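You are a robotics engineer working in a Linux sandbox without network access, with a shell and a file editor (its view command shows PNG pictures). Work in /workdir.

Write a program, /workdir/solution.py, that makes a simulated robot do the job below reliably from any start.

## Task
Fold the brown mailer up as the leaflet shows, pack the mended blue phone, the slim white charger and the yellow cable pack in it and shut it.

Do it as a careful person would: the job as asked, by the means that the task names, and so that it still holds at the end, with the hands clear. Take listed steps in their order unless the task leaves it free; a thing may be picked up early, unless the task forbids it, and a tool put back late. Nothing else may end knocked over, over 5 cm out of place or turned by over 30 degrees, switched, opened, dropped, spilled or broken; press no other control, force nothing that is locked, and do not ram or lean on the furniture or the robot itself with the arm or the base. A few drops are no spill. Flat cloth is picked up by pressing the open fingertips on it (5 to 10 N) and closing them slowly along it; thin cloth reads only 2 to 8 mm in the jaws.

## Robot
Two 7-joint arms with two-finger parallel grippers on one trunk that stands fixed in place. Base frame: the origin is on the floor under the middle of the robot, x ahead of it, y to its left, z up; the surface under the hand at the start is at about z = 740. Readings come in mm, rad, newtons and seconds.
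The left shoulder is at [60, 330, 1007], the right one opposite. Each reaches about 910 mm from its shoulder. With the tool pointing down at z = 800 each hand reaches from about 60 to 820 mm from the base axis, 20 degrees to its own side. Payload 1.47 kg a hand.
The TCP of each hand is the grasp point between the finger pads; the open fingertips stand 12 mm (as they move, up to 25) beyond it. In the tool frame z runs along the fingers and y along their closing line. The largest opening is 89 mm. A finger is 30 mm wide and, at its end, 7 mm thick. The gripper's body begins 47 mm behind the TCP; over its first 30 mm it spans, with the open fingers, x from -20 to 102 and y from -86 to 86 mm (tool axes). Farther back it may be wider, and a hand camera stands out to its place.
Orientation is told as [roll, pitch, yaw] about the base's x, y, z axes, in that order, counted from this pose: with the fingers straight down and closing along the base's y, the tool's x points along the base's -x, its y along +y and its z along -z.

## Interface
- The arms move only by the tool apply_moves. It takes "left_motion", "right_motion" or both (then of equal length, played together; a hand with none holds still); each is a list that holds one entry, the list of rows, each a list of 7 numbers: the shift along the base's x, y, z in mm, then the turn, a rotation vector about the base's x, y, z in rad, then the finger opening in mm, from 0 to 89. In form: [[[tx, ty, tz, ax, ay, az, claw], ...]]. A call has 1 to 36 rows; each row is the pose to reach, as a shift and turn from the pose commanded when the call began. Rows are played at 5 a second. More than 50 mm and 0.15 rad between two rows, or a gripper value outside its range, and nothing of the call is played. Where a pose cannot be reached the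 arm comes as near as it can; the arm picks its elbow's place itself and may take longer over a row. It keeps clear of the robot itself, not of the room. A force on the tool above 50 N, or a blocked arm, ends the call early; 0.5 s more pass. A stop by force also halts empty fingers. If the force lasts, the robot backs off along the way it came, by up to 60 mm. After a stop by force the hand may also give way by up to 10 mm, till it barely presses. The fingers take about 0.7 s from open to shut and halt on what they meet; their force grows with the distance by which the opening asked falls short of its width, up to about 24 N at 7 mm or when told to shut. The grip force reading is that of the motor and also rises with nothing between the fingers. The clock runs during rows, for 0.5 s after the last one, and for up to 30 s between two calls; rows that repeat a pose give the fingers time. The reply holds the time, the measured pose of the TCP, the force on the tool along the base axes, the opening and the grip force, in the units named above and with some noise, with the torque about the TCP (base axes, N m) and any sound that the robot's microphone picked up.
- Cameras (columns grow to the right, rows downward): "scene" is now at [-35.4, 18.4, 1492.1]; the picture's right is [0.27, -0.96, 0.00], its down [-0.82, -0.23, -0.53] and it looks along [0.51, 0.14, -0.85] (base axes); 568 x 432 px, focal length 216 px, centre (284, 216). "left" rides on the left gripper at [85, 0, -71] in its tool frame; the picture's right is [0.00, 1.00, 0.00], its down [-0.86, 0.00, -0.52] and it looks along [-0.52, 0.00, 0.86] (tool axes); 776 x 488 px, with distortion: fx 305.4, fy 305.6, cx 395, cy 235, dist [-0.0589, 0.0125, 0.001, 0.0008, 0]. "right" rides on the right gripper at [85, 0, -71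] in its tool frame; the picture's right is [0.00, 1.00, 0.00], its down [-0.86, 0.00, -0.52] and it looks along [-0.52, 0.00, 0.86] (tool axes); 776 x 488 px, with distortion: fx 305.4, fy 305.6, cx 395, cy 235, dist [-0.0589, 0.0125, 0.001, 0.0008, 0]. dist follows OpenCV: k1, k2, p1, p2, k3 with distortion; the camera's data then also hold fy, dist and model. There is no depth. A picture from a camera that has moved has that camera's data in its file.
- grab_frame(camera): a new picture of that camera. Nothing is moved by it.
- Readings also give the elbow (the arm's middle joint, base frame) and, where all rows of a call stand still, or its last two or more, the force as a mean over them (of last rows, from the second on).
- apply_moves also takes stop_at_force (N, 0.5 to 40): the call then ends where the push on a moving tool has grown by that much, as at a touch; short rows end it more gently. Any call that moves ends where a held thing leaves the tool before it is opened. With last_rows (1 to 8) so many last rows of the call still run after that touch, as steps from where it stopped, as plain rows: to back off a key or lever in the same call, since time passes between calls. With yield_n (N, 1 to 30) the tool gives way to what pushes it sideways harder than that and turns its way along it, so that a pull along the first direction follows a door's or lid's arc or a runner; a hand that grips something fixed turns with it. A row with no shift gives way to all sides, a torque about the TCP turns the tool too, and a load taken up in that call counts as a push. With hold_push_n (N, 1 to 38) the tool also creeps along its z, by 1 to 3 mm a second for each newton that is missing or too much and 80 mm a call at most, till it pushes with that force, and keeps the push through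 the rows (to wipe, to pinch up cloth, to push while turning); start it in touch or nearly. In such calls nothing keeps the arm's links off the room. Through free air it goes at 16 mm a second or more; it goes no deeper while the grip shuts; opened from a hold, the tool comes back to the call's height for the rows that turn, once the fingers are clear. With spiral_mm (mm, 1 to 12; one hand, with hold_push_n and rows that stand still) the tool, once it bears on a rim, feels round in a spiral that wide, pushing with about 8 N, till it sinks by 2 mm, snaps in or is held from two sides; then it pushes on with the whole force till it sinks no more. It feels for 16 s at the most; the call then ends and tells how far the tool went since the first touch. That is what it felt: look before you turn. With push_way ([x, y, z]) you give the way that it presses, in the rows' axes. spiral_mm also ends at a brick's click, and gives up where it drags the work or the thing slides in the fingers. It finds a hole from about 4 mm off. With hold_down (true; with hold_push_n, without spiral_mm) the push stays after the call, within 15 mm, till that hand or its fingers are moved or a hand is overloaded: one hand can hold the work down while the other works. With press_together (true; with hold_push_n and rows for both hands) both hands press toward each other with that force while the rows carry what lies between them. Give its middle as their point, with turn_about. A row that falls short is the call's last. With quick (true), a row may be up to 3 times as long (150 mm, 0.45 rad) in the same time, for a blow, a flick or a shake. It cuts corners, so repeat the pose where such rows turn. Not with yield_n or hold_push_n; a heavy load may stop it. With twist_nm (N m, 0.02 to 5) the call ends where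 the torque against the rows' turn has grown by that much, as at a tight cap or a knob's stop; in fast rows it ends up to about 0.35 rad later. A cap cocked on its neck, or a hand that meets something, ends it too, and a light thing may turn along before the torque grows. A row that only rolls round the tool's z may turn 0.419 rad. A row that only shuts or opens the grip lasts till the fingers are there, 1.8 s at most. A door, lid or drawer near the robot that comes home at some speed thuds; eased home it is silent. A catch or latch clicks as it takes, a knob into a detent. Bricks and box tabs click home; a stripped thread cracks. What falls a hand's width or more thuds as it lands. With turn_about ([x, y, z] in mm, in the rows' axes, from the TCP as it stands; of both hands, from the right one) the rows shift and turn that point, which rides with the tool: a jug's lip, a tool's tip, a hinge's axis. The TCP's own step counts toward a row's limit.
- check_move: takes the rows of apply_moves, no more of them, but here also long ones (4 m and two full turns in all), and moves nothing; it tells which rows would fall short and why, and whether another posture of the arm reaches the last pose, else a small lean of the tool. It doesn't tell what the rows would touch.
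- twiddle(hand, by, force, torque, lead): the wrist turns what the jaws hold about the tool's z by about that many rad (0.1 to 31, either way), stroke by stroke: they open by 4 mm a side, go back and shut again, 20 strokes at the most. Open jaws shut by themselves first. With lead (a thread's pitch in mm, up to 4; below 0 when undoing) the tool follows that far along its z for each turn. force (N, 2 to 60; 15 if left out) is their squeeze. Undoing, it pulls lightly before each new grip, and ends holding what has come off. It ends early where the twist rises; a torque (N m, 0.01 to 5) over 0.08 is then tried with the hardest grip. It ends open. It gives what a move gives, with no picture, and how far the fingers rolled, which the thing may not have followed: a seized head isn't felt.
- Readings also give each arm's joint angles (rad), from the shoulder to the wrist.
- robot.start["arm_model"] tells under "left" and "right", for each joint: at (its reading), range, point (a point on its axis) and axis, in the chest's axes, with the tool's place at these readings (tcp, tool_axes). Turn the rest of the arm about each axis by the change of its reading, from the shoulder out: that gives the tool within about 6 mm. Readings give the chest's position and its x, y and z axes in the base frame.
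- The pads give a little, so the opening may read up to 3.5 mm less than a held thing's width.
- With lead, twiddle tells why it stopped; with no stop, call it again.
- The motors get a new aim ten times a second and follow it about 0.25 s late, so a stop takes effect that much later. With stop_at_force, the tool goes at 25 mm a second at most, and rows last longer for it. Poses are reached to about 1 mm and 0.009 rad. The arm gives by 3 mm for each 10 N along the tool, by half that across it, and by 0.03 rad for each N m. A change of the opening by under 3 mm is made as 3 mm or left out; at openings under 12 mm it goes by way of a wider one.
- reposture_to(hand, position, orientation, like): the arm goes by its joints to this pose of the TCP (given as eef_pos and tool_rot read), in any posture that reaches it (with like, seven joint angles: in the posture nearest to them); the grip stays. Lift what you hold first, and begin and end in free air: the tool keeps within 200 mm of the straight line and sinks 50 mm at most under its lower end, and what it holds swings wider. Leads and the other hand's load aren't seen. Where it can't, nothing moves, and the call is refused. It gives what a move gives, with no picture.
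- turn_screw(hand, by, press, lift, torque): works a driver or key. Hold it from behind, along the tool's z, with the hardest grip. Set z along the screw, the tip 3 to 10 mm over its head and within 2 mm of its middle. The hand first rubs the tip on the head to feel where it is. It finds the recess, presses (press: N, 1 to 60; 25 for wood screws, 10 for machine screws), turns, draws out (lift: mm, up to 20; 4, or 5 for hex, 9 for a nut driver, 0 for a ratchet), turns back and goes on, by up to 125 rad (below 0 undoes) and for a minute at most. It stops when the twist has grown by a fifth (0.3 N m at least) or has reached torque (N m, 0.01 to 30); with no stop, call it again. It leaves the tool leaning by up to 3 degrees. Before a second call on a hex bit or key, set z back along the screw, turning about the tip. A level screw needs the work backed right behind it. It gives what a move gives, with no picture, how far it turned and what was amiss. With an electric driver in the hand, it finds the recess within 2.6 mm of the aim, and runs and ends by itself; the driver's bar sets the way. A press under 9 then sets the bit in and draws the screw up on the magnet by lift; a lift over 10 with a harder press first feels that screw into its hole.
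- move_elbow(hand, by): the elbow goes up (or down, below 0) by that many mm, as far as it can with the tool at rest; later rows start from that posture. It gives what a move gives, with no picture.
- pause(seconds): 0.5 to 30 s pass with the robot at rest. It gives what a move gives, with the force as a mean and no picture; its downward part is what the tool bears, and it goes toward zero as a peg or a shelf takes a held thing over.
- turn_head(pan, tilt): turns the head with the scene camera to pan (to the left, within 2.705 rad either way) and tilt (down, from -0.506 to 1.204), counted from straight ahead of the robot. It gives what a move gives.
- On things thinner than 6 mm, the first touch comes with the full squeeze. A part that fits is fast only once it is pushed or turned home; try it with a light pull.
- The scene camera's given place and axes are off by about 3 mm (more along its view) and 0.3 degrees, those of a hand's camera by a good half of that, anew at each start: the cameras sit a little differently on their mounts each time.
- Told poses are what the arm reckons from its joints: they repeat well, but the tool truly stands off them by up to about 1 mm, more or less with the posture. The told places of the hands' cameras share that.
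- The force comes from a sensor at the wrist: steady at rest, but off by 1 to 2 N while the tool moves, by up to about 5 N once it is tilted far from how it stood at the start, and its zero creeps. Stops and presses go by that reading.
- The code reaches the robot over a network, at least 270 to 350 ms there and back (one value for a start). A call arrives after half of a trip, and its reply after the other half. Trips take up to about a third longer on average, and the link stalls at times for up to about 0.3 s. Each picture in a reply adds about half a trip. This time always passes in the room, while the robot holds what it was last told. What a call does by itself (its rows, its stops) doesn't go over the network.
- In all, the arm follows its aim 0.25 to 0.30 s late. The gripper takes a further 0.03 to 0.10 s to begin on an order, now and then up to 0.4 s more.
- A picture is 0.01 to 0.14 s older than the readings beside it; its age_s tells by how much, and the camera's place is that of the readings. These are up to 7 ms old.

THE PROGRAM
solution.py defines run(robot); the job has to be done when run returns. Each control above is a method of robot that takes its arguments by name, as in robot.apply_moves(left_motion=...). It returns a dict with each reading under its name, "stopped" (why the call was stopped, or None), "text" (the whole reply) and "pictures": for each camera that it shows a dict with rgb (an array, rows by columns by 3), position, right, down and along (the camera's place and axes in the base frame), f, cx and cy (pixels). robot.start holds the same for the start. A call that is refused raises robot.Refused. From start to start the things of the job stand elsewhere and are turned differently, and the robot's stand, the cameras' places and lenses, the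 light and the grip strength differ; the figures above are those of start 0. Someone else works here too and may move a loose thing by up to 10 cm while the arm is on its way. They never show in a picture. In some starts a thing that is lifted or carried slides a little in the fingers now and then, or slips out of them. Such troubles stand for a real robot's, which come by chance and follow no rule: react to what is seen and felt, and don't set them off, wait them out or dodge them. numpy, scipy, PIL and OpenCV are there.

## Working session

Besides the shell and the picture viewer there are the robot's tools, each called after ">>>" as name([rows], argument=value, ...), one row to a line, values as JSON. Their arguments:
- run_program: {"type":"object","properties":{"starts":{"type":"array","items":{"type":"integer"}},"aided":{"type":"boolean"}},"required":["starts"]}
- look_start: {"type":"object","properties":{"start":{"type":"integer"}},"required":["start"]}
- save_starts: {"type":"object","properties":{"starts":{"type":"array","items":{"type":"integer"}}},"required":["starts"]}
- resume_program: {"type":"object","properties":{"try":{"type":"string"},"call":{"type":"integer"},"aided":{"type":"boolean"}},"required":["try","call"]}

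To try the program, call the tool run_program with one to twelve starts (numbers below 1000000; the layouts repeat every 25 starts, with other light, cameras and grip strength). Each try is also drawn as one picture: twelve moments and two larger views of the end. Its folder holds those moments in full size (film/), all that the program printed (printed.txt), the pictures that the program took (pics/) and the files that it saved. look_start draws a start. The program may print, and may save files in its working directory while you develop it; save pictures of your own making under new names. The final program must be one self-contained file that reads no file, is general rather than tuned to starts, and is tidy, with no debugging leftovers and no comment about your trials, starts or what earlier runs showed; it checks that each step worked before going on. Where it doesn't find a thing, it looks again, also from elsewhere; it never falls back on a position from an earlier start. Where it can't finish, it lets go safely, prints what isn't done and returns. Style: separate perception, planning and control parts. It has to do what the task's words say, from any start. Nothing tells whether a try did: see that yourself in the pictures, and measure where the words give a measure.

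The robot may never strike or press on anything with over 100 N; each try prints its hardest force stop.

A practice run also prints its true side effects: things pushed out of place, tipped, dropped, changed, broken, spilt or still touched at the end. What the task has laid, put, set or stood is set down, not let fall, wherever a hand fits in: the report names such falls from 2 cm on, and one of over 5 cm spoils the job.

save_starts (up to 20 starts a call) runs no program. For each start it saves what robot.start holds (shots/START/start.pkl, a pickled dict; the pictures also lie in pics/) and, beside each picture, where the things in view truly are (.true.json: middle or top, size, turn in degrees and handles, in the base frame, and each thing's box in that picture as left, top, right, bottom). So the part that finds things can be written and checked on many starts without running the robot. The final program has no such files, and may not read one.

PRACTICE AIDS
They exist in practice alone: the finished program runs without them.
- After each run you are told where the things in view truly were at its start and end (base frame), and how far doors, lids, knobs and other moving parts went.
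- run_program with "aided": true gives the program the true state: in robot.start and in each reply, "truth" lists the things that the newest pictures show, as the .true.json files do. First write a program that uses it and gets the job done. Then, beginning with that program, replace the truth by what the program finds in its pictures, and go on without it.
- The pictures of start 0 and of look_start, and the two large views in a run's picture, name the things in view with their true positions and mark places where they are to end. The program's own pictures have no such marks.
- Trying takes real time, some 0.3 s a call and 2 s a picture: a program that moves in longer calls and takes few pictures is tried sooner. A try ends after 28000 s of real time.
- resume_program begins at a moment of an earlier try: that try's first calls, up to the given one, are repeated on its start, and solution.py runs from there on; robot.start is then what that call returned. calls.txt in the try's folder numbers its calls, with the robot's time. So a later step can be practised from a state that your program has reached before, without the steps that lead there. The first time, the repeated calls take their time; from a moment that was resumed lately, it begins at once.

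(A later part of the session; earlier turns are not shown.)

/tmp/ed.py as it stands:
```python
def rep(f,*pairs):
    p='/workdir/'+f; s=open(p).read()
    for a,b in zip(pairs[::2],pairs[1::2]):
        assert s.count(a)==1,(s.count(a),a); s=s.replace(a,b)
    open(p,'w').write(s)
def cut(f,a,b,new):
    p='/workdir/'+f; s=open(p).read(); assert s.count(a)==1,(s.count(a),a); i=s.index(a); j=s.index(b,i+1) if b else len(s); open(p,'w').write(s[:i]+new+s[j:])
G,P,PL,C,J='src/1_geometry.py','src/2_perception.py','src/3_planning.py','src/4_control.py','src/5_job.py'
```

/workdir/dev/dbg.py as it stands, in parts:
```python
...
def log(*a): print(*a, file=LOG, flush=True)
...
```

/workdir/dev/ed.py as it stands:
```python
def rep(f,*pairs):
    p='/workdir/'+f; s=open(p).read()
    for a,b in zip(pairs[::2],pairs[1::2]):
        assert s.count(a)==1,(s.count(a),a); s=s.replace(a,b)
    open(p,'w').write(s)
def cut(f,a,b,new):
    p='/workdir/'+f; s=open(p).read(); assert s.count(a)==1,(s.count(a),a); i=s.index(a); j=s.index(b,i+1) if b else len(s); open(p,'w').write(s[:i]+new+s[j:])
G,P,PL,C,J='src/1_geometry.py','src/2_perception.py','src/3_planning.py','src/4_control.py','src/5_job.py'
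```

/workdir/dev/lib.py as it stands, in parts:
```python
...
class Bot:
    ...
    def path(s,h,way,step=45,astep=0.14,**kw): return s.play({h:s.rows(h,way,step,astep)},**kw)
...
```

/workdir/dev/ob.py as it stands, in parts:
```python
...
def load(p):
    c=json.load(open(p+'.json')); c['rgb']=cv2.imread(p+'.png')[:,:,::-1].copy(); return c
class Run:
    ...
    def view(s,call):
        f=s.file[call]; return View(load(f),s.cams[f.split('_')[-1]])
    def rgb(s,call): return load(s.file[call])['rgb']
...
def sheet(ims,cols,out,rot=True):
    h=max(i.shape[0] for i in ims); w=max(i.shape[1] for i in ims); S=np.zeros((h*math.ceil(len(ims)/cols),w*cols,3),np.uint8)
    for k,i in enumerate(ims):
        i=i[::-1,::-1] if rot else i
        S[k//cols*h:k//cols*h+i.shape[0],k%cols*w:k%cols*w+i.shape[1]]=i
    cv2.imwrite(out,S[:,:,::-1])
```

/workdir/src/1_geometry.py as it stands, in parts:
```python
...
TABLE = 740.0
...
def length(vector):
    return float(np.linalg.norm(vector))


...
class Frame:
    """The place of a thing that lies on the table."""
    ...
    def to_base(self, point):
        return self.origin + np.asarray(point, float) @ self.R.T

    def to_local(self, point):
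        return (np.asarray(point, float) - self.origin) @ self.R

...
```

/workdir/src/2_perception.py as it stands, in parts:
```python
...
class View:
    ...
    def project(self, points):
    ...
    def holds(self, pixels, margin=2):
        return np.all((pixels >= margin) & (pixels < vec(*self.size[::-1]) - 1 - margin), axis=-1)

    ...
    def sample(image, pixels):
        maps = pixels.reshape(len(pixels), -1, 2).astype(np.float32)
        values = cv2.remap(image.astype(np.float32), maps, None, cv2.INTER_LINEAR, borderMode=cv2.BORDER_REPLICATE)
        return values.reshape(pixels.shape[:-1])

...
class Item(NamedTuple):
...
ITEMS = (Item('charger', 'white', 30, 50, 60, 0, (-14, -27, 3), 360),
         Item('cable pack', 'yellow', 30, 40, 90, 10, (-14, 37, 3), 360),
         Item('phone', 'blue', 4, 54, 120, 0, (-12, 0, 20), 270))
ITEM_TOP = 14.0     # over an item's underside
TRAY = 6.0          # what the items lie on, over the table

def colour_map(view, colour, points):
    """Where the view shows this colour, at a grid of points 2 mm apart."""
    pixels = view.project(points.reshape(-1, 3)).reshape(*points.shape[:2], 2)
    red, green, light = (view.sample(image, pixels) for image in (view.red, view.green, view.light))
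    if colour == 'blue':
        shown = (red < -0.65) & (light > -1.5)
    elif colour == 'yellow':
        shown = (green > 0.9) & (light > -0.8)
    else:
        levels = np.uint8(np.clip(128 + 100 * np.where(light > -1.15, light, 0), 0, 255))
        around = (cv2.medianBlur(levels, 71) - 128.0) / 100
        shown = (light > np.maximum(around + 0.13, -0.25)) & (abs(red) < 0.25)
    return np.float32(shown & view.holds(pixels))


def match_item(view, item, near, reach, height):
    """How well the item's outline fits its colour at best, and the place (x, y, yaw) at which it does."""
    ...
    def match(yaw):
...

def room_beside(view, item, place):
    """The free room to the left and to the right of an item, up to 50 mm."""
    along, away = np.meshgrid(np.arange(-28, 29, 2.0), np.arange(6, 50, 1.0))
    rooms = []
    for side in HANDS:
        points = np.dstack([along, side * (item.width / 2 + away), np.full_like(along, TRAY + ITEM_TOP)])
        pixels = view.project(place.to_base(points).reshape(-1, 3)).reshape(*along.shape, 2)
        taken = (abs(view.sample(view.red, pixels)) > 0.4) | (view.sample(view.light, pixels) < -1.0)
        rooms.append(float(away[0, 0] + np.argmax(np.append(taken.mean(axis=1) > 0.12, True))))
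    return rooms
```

View /tmp/s.png

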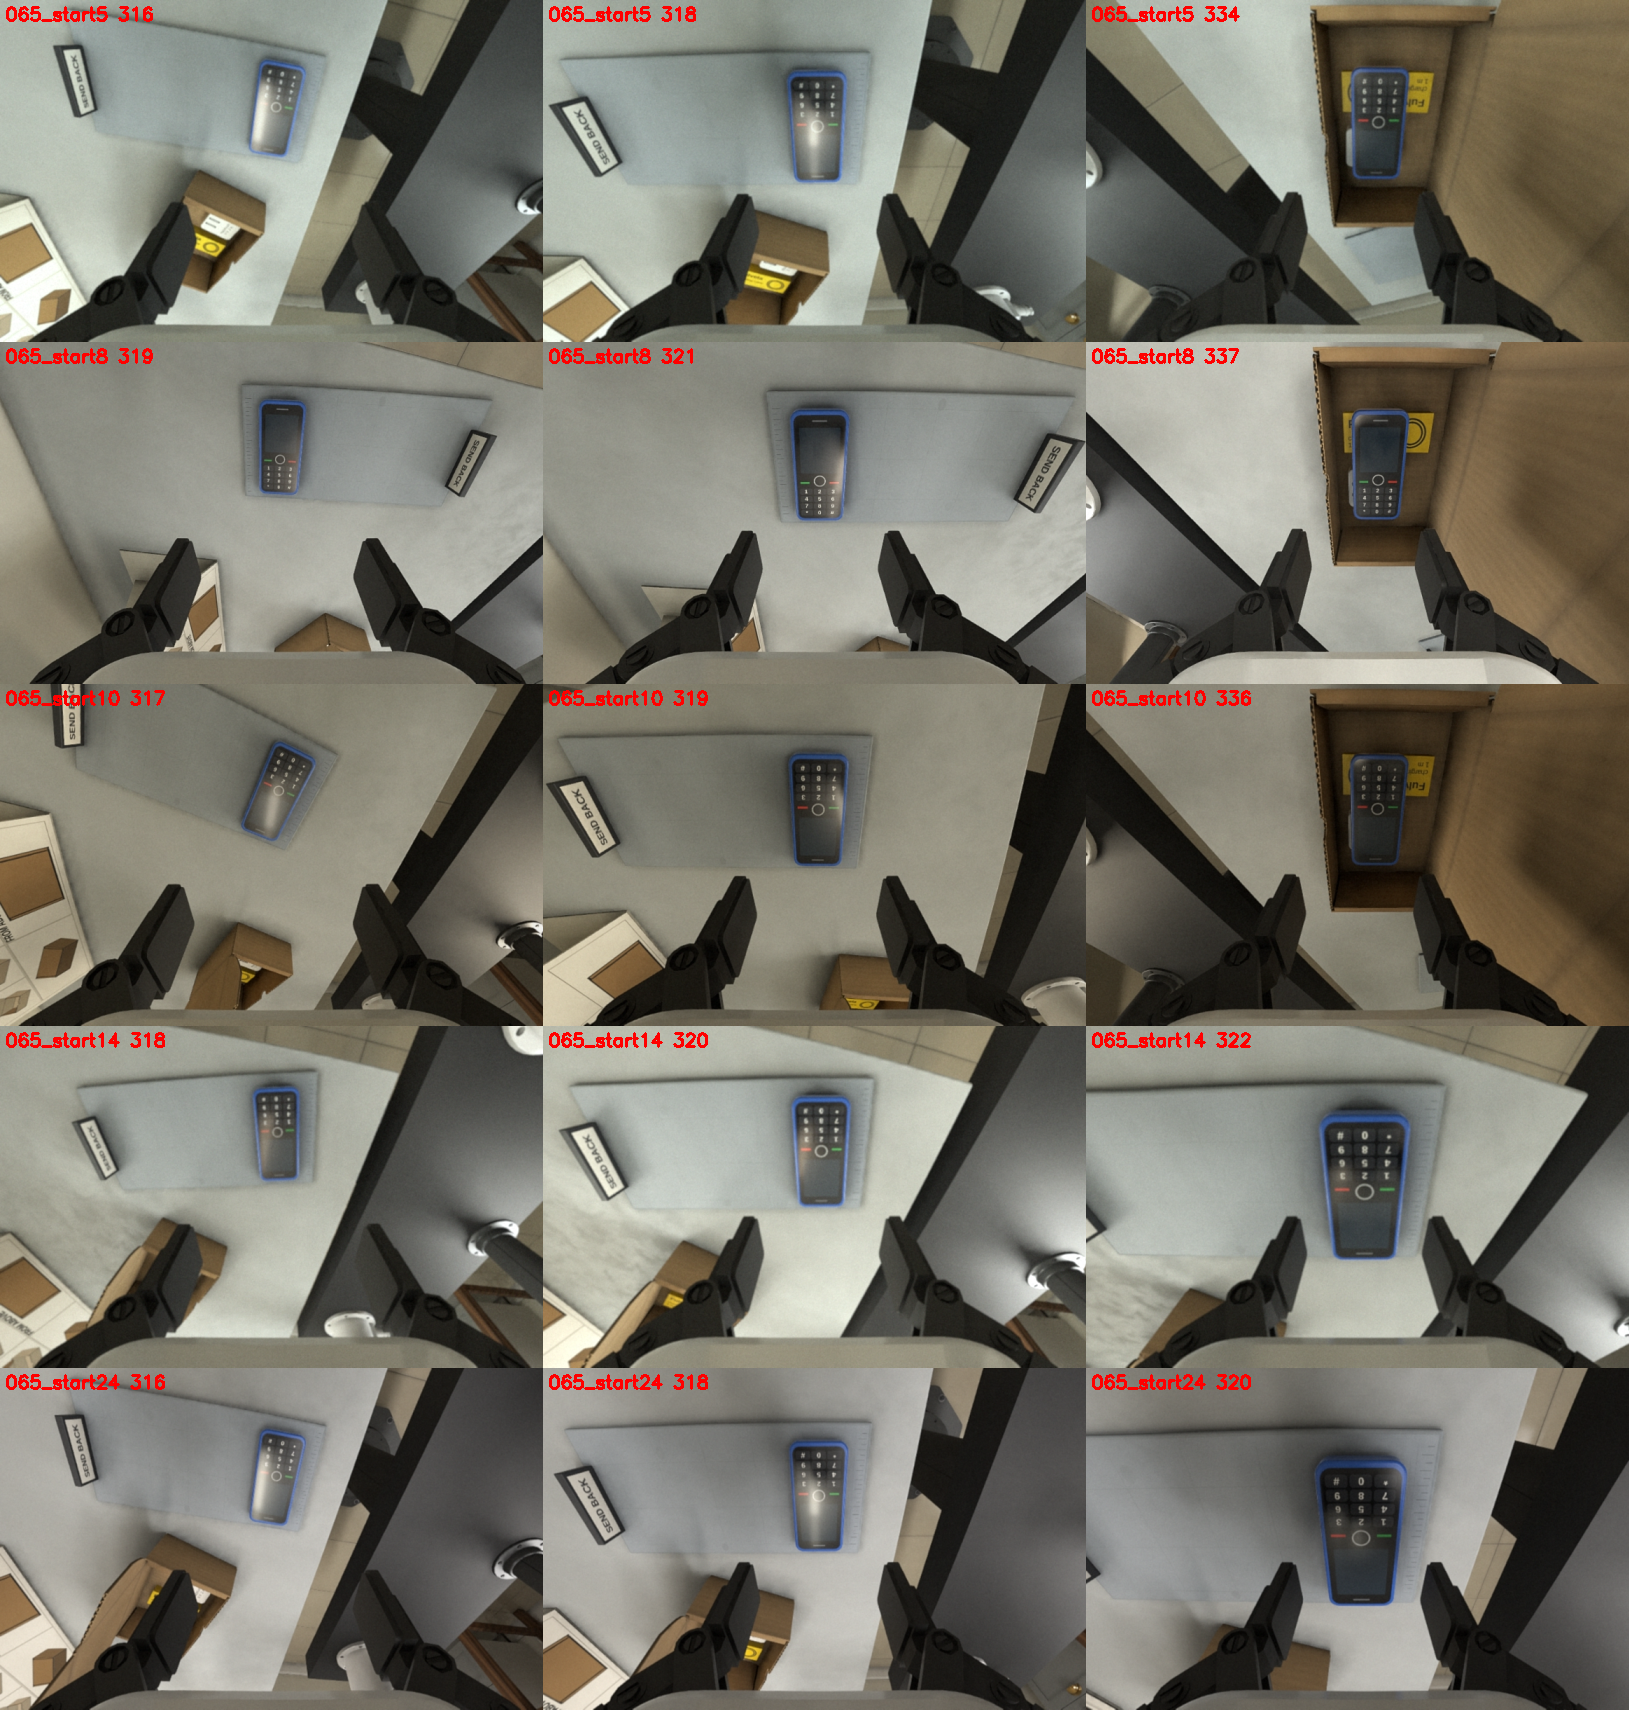

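```bash
cd /workdir && cat > dev/items.py <<'E'
from ob import *
def cases(pats=('065_*','063_*','064_*')):
    for p in pats:
        for d in sorted(glob.glob('/workdir/runs/'+p)):
            R=Run(os.path.basename(d))
            if not R.obs: continue
            for l in open(d+'/log.txt'):
                m=re.match(r'ITEM (BAD)? (\d+) (charger|cable pack|phone) (None None|\[.*?\] \S+) true (\[.*\]) (\S+)',l)
                if m and int(m[2]) in R.file: yield R,int(m[2]),[i for i in ITEMS if i.name==m[3]][0],np.array(json.loads(m[5])),bool(m[1])
E
cat > /tmp/a.py <<'E'
from items import *
rows=[];ims=[]
for R,c,it,t,bad in cases(('065_*',)):
    if c<20: continue
    v=R.view(c); inside=t[1]>100
    h=it.place[2] if inside else TRAY
    s=match_item(v,it,t,30,h)
    rows.append((it.name,round(v.position[2]-740,-1),s[0],s[1]-t[0],s[2]-t[1],R.name,c))
    if it.name=='phone' and bad:
        steps=np.arange(-90,91,1.0); x,y=np.meshgrid(t[0]+steps,t[1]+steps)
        px=v.project(np.dstack([x,y,np.full_like(x,TABLE+h+ITEM_TOP)]).reshape(-1,3)).reshape(*x.shape,2)
        red,light=v.sample(v.red,px),v.sample(v.light,px)
        ims.append(np.uint8(np.dstack([np.vstack([np.clip(-red*200,0,255),np.clip(255+light*120,0,255)])]*3)))
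for n in ('charger','cable pack','phone'):
    for lo,hi in ((100,180),(180,260),(260,500)):
        r=[x for x in rows if x[0]==n and lo<=x[1]<hi]
        print(n,lo,np.array(sorted(100*x[2] for x in r)).round(), 'err',np.abs([x[3:5] for x in r]).max() if r else '')
sheet(ims,7,'/tmp/s.png',rot=False)
E
./py /tmp/a.py
```

```text
charger 100 [70. 76. 81. 83. 84. 87. 88. 89. 89. 90. 90. 90. 91.] err 4.0
charger 180 [47. 79. 79. 80. 81. 84. 85. 85. 86. 88. 89. 90. 90. 90. 90. 90. 90. 91. 91. 91. 91. 92. 92. 92. 92. 93. 94. 96.] err 4.0
charger 260 [90. 90. 91. 91. 91. 91. 91. 92. 92. 93. 94. 94. 94. 94. 95. 95. 96.] err 2.0
cable pack 100 [83. 86. 87. 88. 88. 90. 90. 91. 92. 92. 94.] err 2.0
cable pack 180 [75. 84. 85. 86. 86. 87. 89. 89. 89. 89. 90. 90. 90. 91. 92. 92. 93. 93. 93. 94. 95. 95.] err 6.0
cable pack 260 [70. 82. 83. 86. 87. 89. 89. 89. 91. 91. 92.] err 2.0
phone 100 [33. 37. 38. 42. 46. 47. 48. 48. 48. 50. 52. 54.] err 2.0
phone 180 [18. 19. 21. 23. 23. 23. 25. 28. 31. 33. 33. 34. 40. 41. 41. 43. 43. 46. 46. 46. 49. 49. 51.] err 2.0
phone 260 [11. 11. 18. 20. 22. 28. 29. 32. 33. 33. 36. 36.] err 2.0
```

View /tmp/s.png

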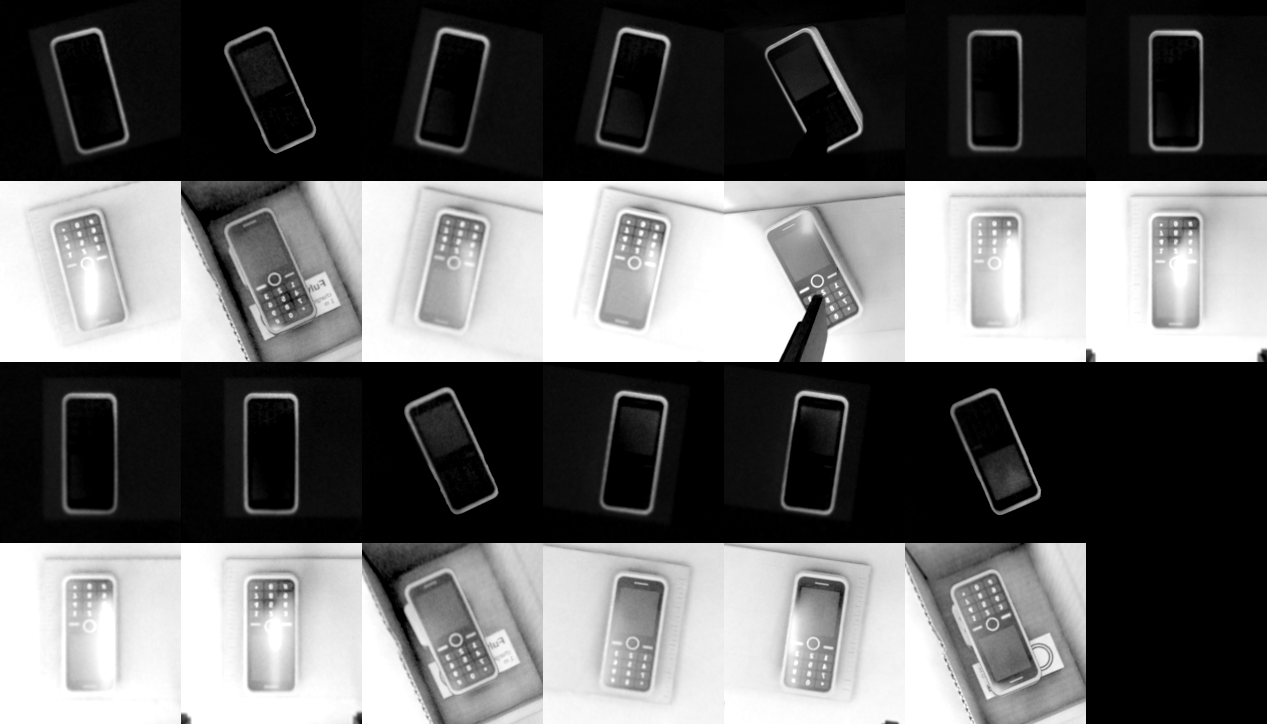

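```bash
cd /workdir && ls shots | head -50 | tr '\n' ' '; python3 - <<'E'
import json,glob,collections
c=collections.Counter()
for f in glob.glob('/workdir/shots/*/pics/*scene.true.json'):
    d=json.load(open(f)); d=d if isinstance(d,list) else d.get('things',d)
    for t in d:
        if not t['name'].startswith('brown mailer '): c[(t['name'],str(t.get('size')))]+=1
for k,v in sorted(c.items()): print(k,v)
E
cat > /tmp/e.py <<'E'
from ed import *
rep(P,"""        shown = (red < -0.65) & (light > -1.5)
""","""        shown = np.clip((-red - 0.2) / 0.3, 0, 1) * (light > -2)
""","np.float32(shown & view.holds(pixels))","np.float32(shown * view.holds(pixels))")
E
./py /tmp/e.py
cat > /tmp/a.py <<'E'
from items import *
rows=[];ims=[]
for R,c,it,t,bad in cases(('065_*',)):
    if c<20 or it.name!='phone': continue
    v=R.view(c); inside=t[1]>100
    h=it.place[2] if inside else TRAY
    s=match_item(v,it,t,30,h)
    # false level: wipe the true item
    px=v.project(np.array([[t[0]+a,t[1]+b,760] for a,b in ((-75,-75),(-75,75),(75,75),(75,-75))],float))
    cv2.fillPoly(v.red if v.red.flags.c_contiguous else (setattr(v,'red',v.red.copy()) or v.red),[np.int32(px)],0)
    f=match_item(v,it,t,200,h)
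    rows.append((it.name,round(v.position[2]-740,-1),s[0],s[1]-t[0],s[2]-t[1],R.name,c,f[0]))
for n in ('phone',):
    for lo,hi in ((100,180),(180,260),(260,500)):
        r=[x for x in rows if x[0]==n and lo<=x[1]<hi]
        print(n,lo,np.array(sorted(100*x[2] for x in r)).round(), 'err',np.abs([x[3:5] for x in r]).max() if r else '', 'false',max(x[7] for x in r))
E
./py /tmp/a.py
```

```text
0 1 10 11 12 13 14 15 16 17 18 19 2 20 21 22 23 24 25 26 27 28 29 3 30 31 32 33 34 35 36 37 38 39 4 5 6 7 8 9 ('brown mailer', '[206.0, 123.0, 3.0]') 40
('mailer leaflet', '[420.0, 193.0, 265.0]') 1
('mended blue phone', '[54.0, 120.0, 16.0]') 40
('slim white charger', '[50.0, 60.0, 17.0]') 40
('small job board', '[150.0, 300.0, 38.0]') 36
('yellow cable pack', '[90.0, 40.0, 16.0]') 40
phone 100 [59. 60. 62. 65. 66. 66. 66. 67. 67. 68. 70. 74.] err 2.0 false 0.0
phone 180 [58. 61. 62. 63. 64. 64. 66. 66. 68. 68. 69. 69. 69. 70. 71. 71. 73. 73. 73. 74. 77. 78. 78.] err 2.0 false 0.0028429930098354816
phone 260 [56. 62. 65. 68. 69. 69. 73. 76. 76. 77. 78. 79.] err 2.0 false 0.0
```

```bash
cd /workdir && cat > /tmp/a.py <<'E'
from items import *
rows=[];ims=[]
for R,c,it,t,bad in cases(('065_*','064_*')):
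    if c<20 or it.name=='phone': continue
    v=R.view(c); inside=t[1]>100
    h=it.place[2] if inside else TRAY
    s=match_item(v,it,t,30,h)
    px=v.project(np.array([[t[0]+a,t[1]+b,760] for a,b in ((-45,-45),(-45,45),(45,45),(45,-45))],float))
    v.green=v.green.copy(); v.red=v.red.copy()
    cv2.fillPoly(v.green,[np.int32(px)],0); cv2.fillPoly(v.red,[np.int32(px)],1)
    f=match_item(v,it,t,40 if inside else 200,h)
    rows.append((it.name,inside,s[0],s[1]-t[0],s[2]-t[1],R.name,c,f[0]))
    if (s[0]<0.72 or f[0]>0.45) and len(ims)<12:
        im=R.rgb(c); 
        for q,col in ((s,(0,255,0)),(f,(255,0,0))):
            F=Frame(*q[1:]); cv2.polylines(im,[np.int32(v.project(F.to_base([[a*it.length/2,b*it.width/2,h+ITEM_TOP] for a,b in ((1,1),(1,-1),(-1,-1),(-1,1))])))],True,col,1)
        im=cv2.resize(im,None,fx=.7,fy=.7,interpolation=cv2.INTER_AREA); cv2.putText(im,f'{R.name} {c} {it.name} {s[0]:.2f} {f[0]:.2f}',(5,20),0,.6,(255,0,0),2); ims.append(im)
for n in ('charger','cable pack'):
    for ins in (0,1):
        r=[x for x in rows if x[0]==n and x[1]==ins]
        print(n,ins,np.array(sorted(100*x[2] for x in r)).round()[:12], 'err',np.abs([x[3:5] for x in r]).max() if r else '', 'false',np.array(sorted(100*x[7] for x in r)).round()[-12:])
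sheet(ims,3,'/tmp/s.png',rot=False)
E
./py /tmp/a.py
```

```text
charger 0 [70. 76. 81. 83. 84. 85. 87. 88. 89. 89. 89. 90.] err 4.0 false [60. 64. 65. 67. 67. 67. 72. 73. 74. 75. 75. 79.]
charger 1 [47. 79. 79. 80. 81. 84. 85. 86. 88. 91. 91.] err 4.0 false [0. 0. 0. 0. 0. 0. 0. 0. 0. 0. 0.]
cable pack 0 [70. 75. 82. 83. 83. 85. 86. 86. 86. 86. 87. 87.] err 2.0 false [2. 2. 2. 3. 3. 3. 3. 3. 3. 4. 4. 4.]
cable pack 1 [84. 87. 89. 90. 90. 92. 92. 93. 94. 95. 95.] err 6.0 false [0. 0. 1. 1. 1. 1. 1. 1. 1. 1. 1.]
```

View /tmp/s.png

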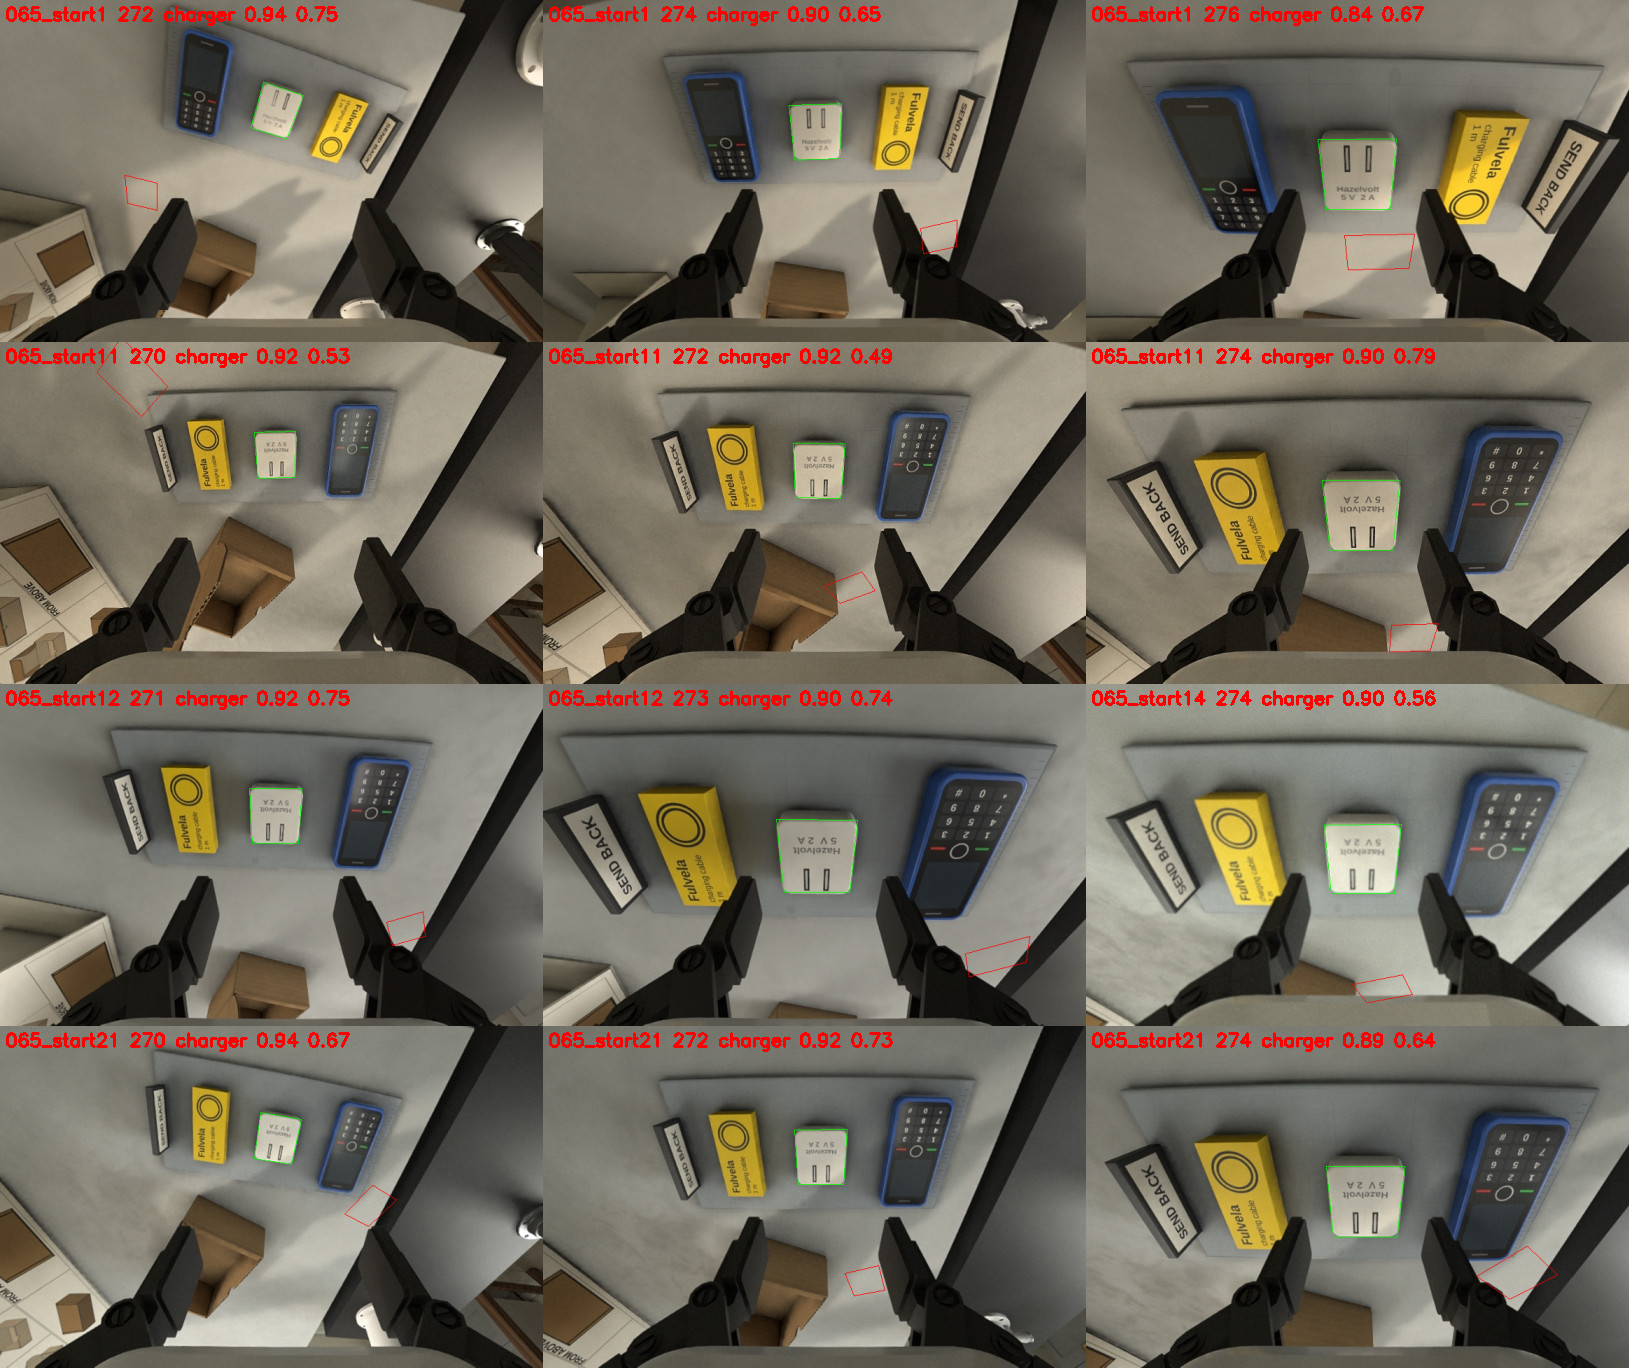

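```bash
cd /workdir && cat > /tmp/a.py <<'E'
from items import *
ims=[];acc=[]
for R,c,it,t,bad in cases(('065_*',)):
    if it.name!='charger' or c<20: continue
    v=R.view(c); inside=t[1]>100
    h=it.place[2] if inside else TRAY
    s=match_item(v,it,t,14,h); F=Frame(*s[1:])
    a,b=np.meshgrid(*[np.arange(-50,50.1,.7)]*2)
    px=v.project(F.to_base(np.dstack([a,b,np.full_like(a,h+ITEM_TOP)])).reshape(-1,3)).reshape(*a.shape,2)
    L=v.sample(v.light,px)
    if L[55:88,35:60].mean()>L[55:88,-60:-35].mean(): L=L[::-1,::-1]
    im=np.uint8(np.dstack([np.clip(190+L*110,0,255)]*3)).copy(); cv2.putText(im,f'{R.name[9:]} {c} {v.position[2]-740:.0f}',(2,12),0,.4,(255,0,0),1); ims.append(im)
sheet(ims,11,'/tmp/s.png',rot=False)
E
./py /tmp/a.py
```

```text
(no output)
```

View /tmp/s.png

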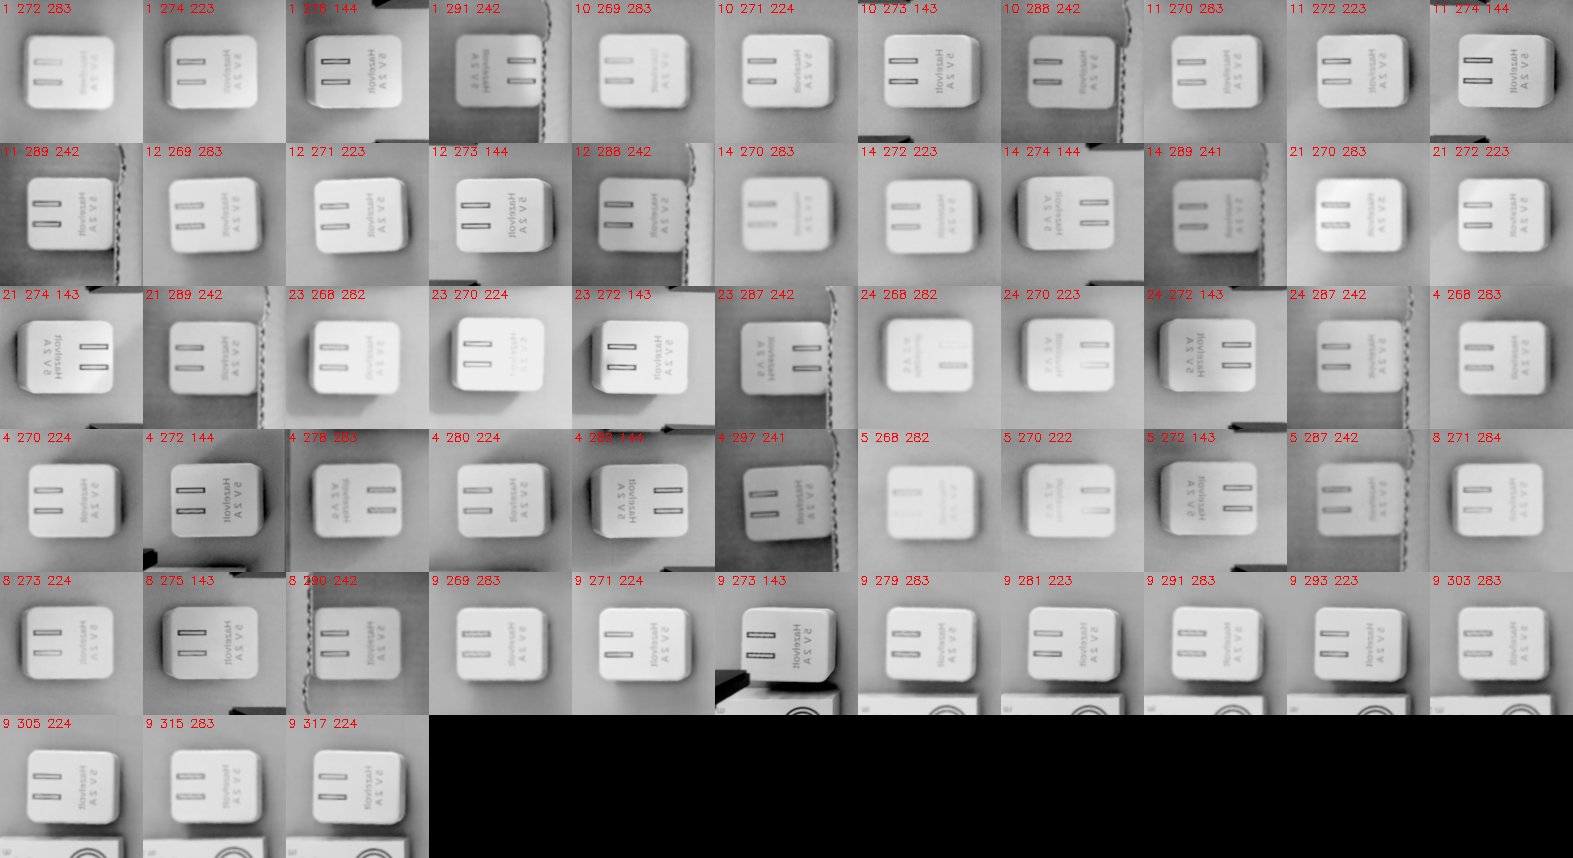

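```bash
cd /workdir && cp src/2_perception.py /tmp/p_old.py && cat > /tmp/e.py <<'E'
from ed import *
cut(P,"def colour_map(","def room_beside(",'''def likeness(view, colour):
    """How much each pixel is like a colour (a difference of 1 is plain to see), and where it may be that colour."""
    if colour == 'blue':
        return -view.red / 0.3, (view.red < -0.25) & (view.light > -2)
    if colour == 'yellow':
        return view.green / 0.6, view.green > 0.7
    return (view.light - abs(view.red)) / 0.2, (abs(view.red) < 0.3) & (view.light > -0.9)


def match_item(view, item, near, reach, height):
    """How plainly the item's colour ends on all four of its sides at best, and its place (x, y, yaw) there."""
    like, possible = (np.float32(image) for image in likeness(view, item.colour))
    half_length, half_width = round(item.length / 4), round(item.width / 4)
    margin = half_length + 4
    steps = 2.0 * np.arange(-(reach // 2) - margin, reach // 2 + margin + 1)
    grid = np.dstack([*np.meshgrid(steps, steps), np.full((len(steps),) * 2, height + ITEM_TOP)])

    def match(yaw):
        points = Frame(*near[:2], yaw).to_base(grid)
        pixels = view.project(points.reshape(-1, 3)).reshape(*grid.shape[:2], 2)
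        level, allowed = view.sample(like, pixels), view.sample(possible, pixels) * view.holds(pixels)
        sides = []
        for axis, out, along in ((1, half_length, half_width), (0, half_width, half_length)):
            for way in (1, -1):
                step = np.clip(np.roll(level, way, axis) - np.roll(level, -2 * way, axis), 0, 2)
                edge = cv2.blur(np.tanh(step) * np.roll(allowed, way, axis), (1, 2 * along - 5)[::2 * axis - 1])
                sides.append(np.roll(edge, -way * out, axis))
        scores = (np.min(sides, 0) + np.mean(sides, 0))[margin:-margin, margin:-margin] / 2
        _, score, _, (column, row) = cv2.minMaxLoc(cv2.blur(scores, (2, 2)))
        return score, *points[row + margin, column + margin, :2], yaw

    rough = max(match(yaw) for yaw in range(-90, 90, 10))[3]
    return max(match(rough + step) for step in np.arange(-7.5, 8, 1.5))


def find_item(views, item, near, reach, height=TRAY):
    """The item's place (its length along the frame's x) within `reach` of a point, or None."""
    score, *place = max(match_item(view, item, near, reach, height) for view in views)
    return Frame(*place) if score > 0.5 else None


''')
E
./py /tmp/e.py
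cat > dev/it_eval.py <<'E'
from items import *
import time,copy
rows=[];ims=[];T=0
for R,c,it,t,bad in cases(sys.argv[1:] or ('065_*',)):
    if c<20: continue
    v=R.view(c); inside=t[1]>100
    h=it.place[2] if inside else TRAY
    s=match_item(v,it,t,24,h); F=Frame(*s[1:])
    if length(F.origin[:2]-t[:2])>15: print('off',R.name,c,it.name,s,t); continue
    mask=np.zeros(v.size,np.uint8)
    cv2.fillPoly(mask,[np.int32(v.project(F.to_base([[a*(it.length/2+10),b*(it.width/2+10),h+ITEM_TOP] for a,b in ((1,1),(1,-1),(-1,-1),(-1,1))])))],1)
    v.light=np.where(mask,-3,v.light); v.green=np.where(mask,0,v.green); v.red=np.where(mask,0,v.red)
    t0=time.time(); f=match_item(v,it,t,40 if inside else 180,h) if it.name=='charger' or c%5==0 else (0,0,0,0); T=max(T,time.time()-t0)
    e=F.to_local(t)[:2]
    rows.append((it.name,inside,s[0],*e,R.name,c,f[0]))
    if (s[0]<0.6 or f[0]>0.45) and len(ims)<12:
        im=R.rgb(c); 
        for q,col in ((s,(0,255,0)),(f,(255,0,0))):
            F=Frame(*q[1:]); cv2.polylines(im,[np.int32(v.project(F.to_base([[a*it.length/2,b*it.width/2,h+ITEM_TOP] for a,b in ((1,1),(1,-1),(-1,-1),(-1,1))])))],True,col,1)
        im=cv2.resize(im,None,fx=.7,fy=.7,interpolation=cv2.INTER_AREA); cv2.putText(im,f'{R.name} {c} {it.name} {s[0]:.2f} {f[0]:.2f}',(5,20),0,.6,(255,0,0),2); ims.append(im)
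for n in ('charger','cable pack','phone'):
    for ins in (0,1):
        r=[x for x in rows if x[0]==n and x[1]==ins]
        print(n,ins,np.array(sorted(100*x[2] for x in r)).round()[:10], 'err',np.abs([x[3:5] for x in r]).max(0) if r else '', 'false',np.array(sorted(100*x[7] for x in r)).round()[-8:])
print('time',T)
if ims: sheet(ims,3,'/tmp/s.png',rot=False)
E
./py dev/it_eval.py
```

```text
charger 0 [84. 90. 91. 91. 91. 91. 92. 92. 93. 93.] err [2. 2.] false [44. 45. 45. 48. 48. 51. 53. 58.]
charger 1 [78. 84. 87. 92. 93. 96. 96. 96. 96. 96.] err [4. 4.] false [2. 2. 3. 3. 3. 4. 4. 4.]
cable pack 0 [48. 49. 52. 58. 60. 61. 65. 67. 68. 68.] err [4. 2.] false [0. 0. 0. 0. 0. 0. 0. 3.]
cable pack 1 [83. 84. 86. 86. 87. 87. 88. 88. 89. 89.] err [6. 2.] false [0. 0. 0. 0. 0. 0. 0. 0.]
phone 0 [55. 62. 64. 65. 66. 67. 68. 68. 69. 70.] err [2. 2.] false [0. 0. 0. 0. 0. 0. 0. 0.]
phone 1 [61. 65. 65. 66. 68. 70. 70. 70. 72. 74.] err [2. 2.] false [0. 0. 0. 0. 0. 0. 0. 0.]
time 0.16917157173156738
```

```bash
cd /workdir && cat > /tmp/e.py <<'E'
from ed import *
cut(P,"def match_item(","def find_item(",'''def match_item(view, item, near, reach, height):
    """How plainly the item's colour ends on all four of its sides at best, and its place (x, y, yaw) there."""
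    like, possible = likeness(view, item.colour)
    half_length, half_width = round(item.length / 4), round(item.width / 4)
    margin = half_length + 4
    steps = 2.0 * np.arange(-(reach // 2) - margin, reach // 2 + margin + 1)
    grid = np.dstack([*np.meshgrid(steps, steps), np.full((len(steps),) * 2, height)])

    def edges(points):
        pixels = view.project(points.reshape(-1, 3)).reshape(*grid.shape[:2], 2)
        level, allowed = view.sample(like, pixels), view.sample(possible, pixels) * view.holds(pixels)
        for axis, out, along in ((1, half_length, half_width), (0, half_width, half_length)):
            for way in (1, -1):
                step = np.maximum(np.roll(level, way, axis) - np.roll(level, -2 * way, axis), 0)
                edge = cv2.blur(np.tanh(step) * np.roll(allowed, way, axis), (1, 2 * along - 5)[::2 * axis - 1])
                yield np.roll(edge, -way * out, axis)

    def match(yaw):
        points = Frame(*near[:2], yaw).to_base(grid)
        sides = np.maximum(list(edges(points + W * ITEM_TOP)), 0.9 * np.array(list(edges(points + W * 2))))
        scores = (sides.min(axis=0) + sides.mean(axis=0))[margin:-margin, margin:-margin] / 2
        _, score, _, (column, row) = cv2.minMaxLoc(cv2.blur(scores, (3, 3)) + scores)
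        return score / 2, *points[row + margin, column + margin, :2], yaw

    rough = max(match(yaw) for yaw in range(-90, 90, 10))[3]
    return max(match(rough + step) for step in np.arange(-7.5, 8, 1.5))


''')
E
./py /tmp/e.py; ./py dev/it_eval.py
```

```text
charger 0 [83. 85. 86. 89. 90. 90. 90. 91. 92. 92.] err [2. 2.] false [61. 61. 62. 62. 62. 64. 64. 66.]
charger 1 [88. 92. 95. 95. 96. 97. 97. 97. 98. 99.] err [6. 2.] false [3. 3. 4. 4. 4. 5. 5. 5.]
cable pack 0 [80. 81. 83. 84. 85. 85. 86. 86. 87. 87.] err [2. 0.] false [0. 0. 0. 0. 0. 0. 0. 3.]
cable pack 1 [81. 82. 84. 85. 86. 86. 87. 87. 87. 87.] err [6. 2.] false [0. 0. 0. 0. 0. 0. 0. 0.]
phone 0 [62. 71. 72. 72. 75. 76. 78. 79. 79. 80.] err [2. 2.] false [0. 0. 0. 0. 0. 0. 0. 0.]
phone 1 [77. 80. 80. 82. 83. 86. 88. 89. 89. 89.] err [2. 2.] false [0. 0. 0. 0. 0. 0. 0. 0.]
time 0.3388051986694336
```

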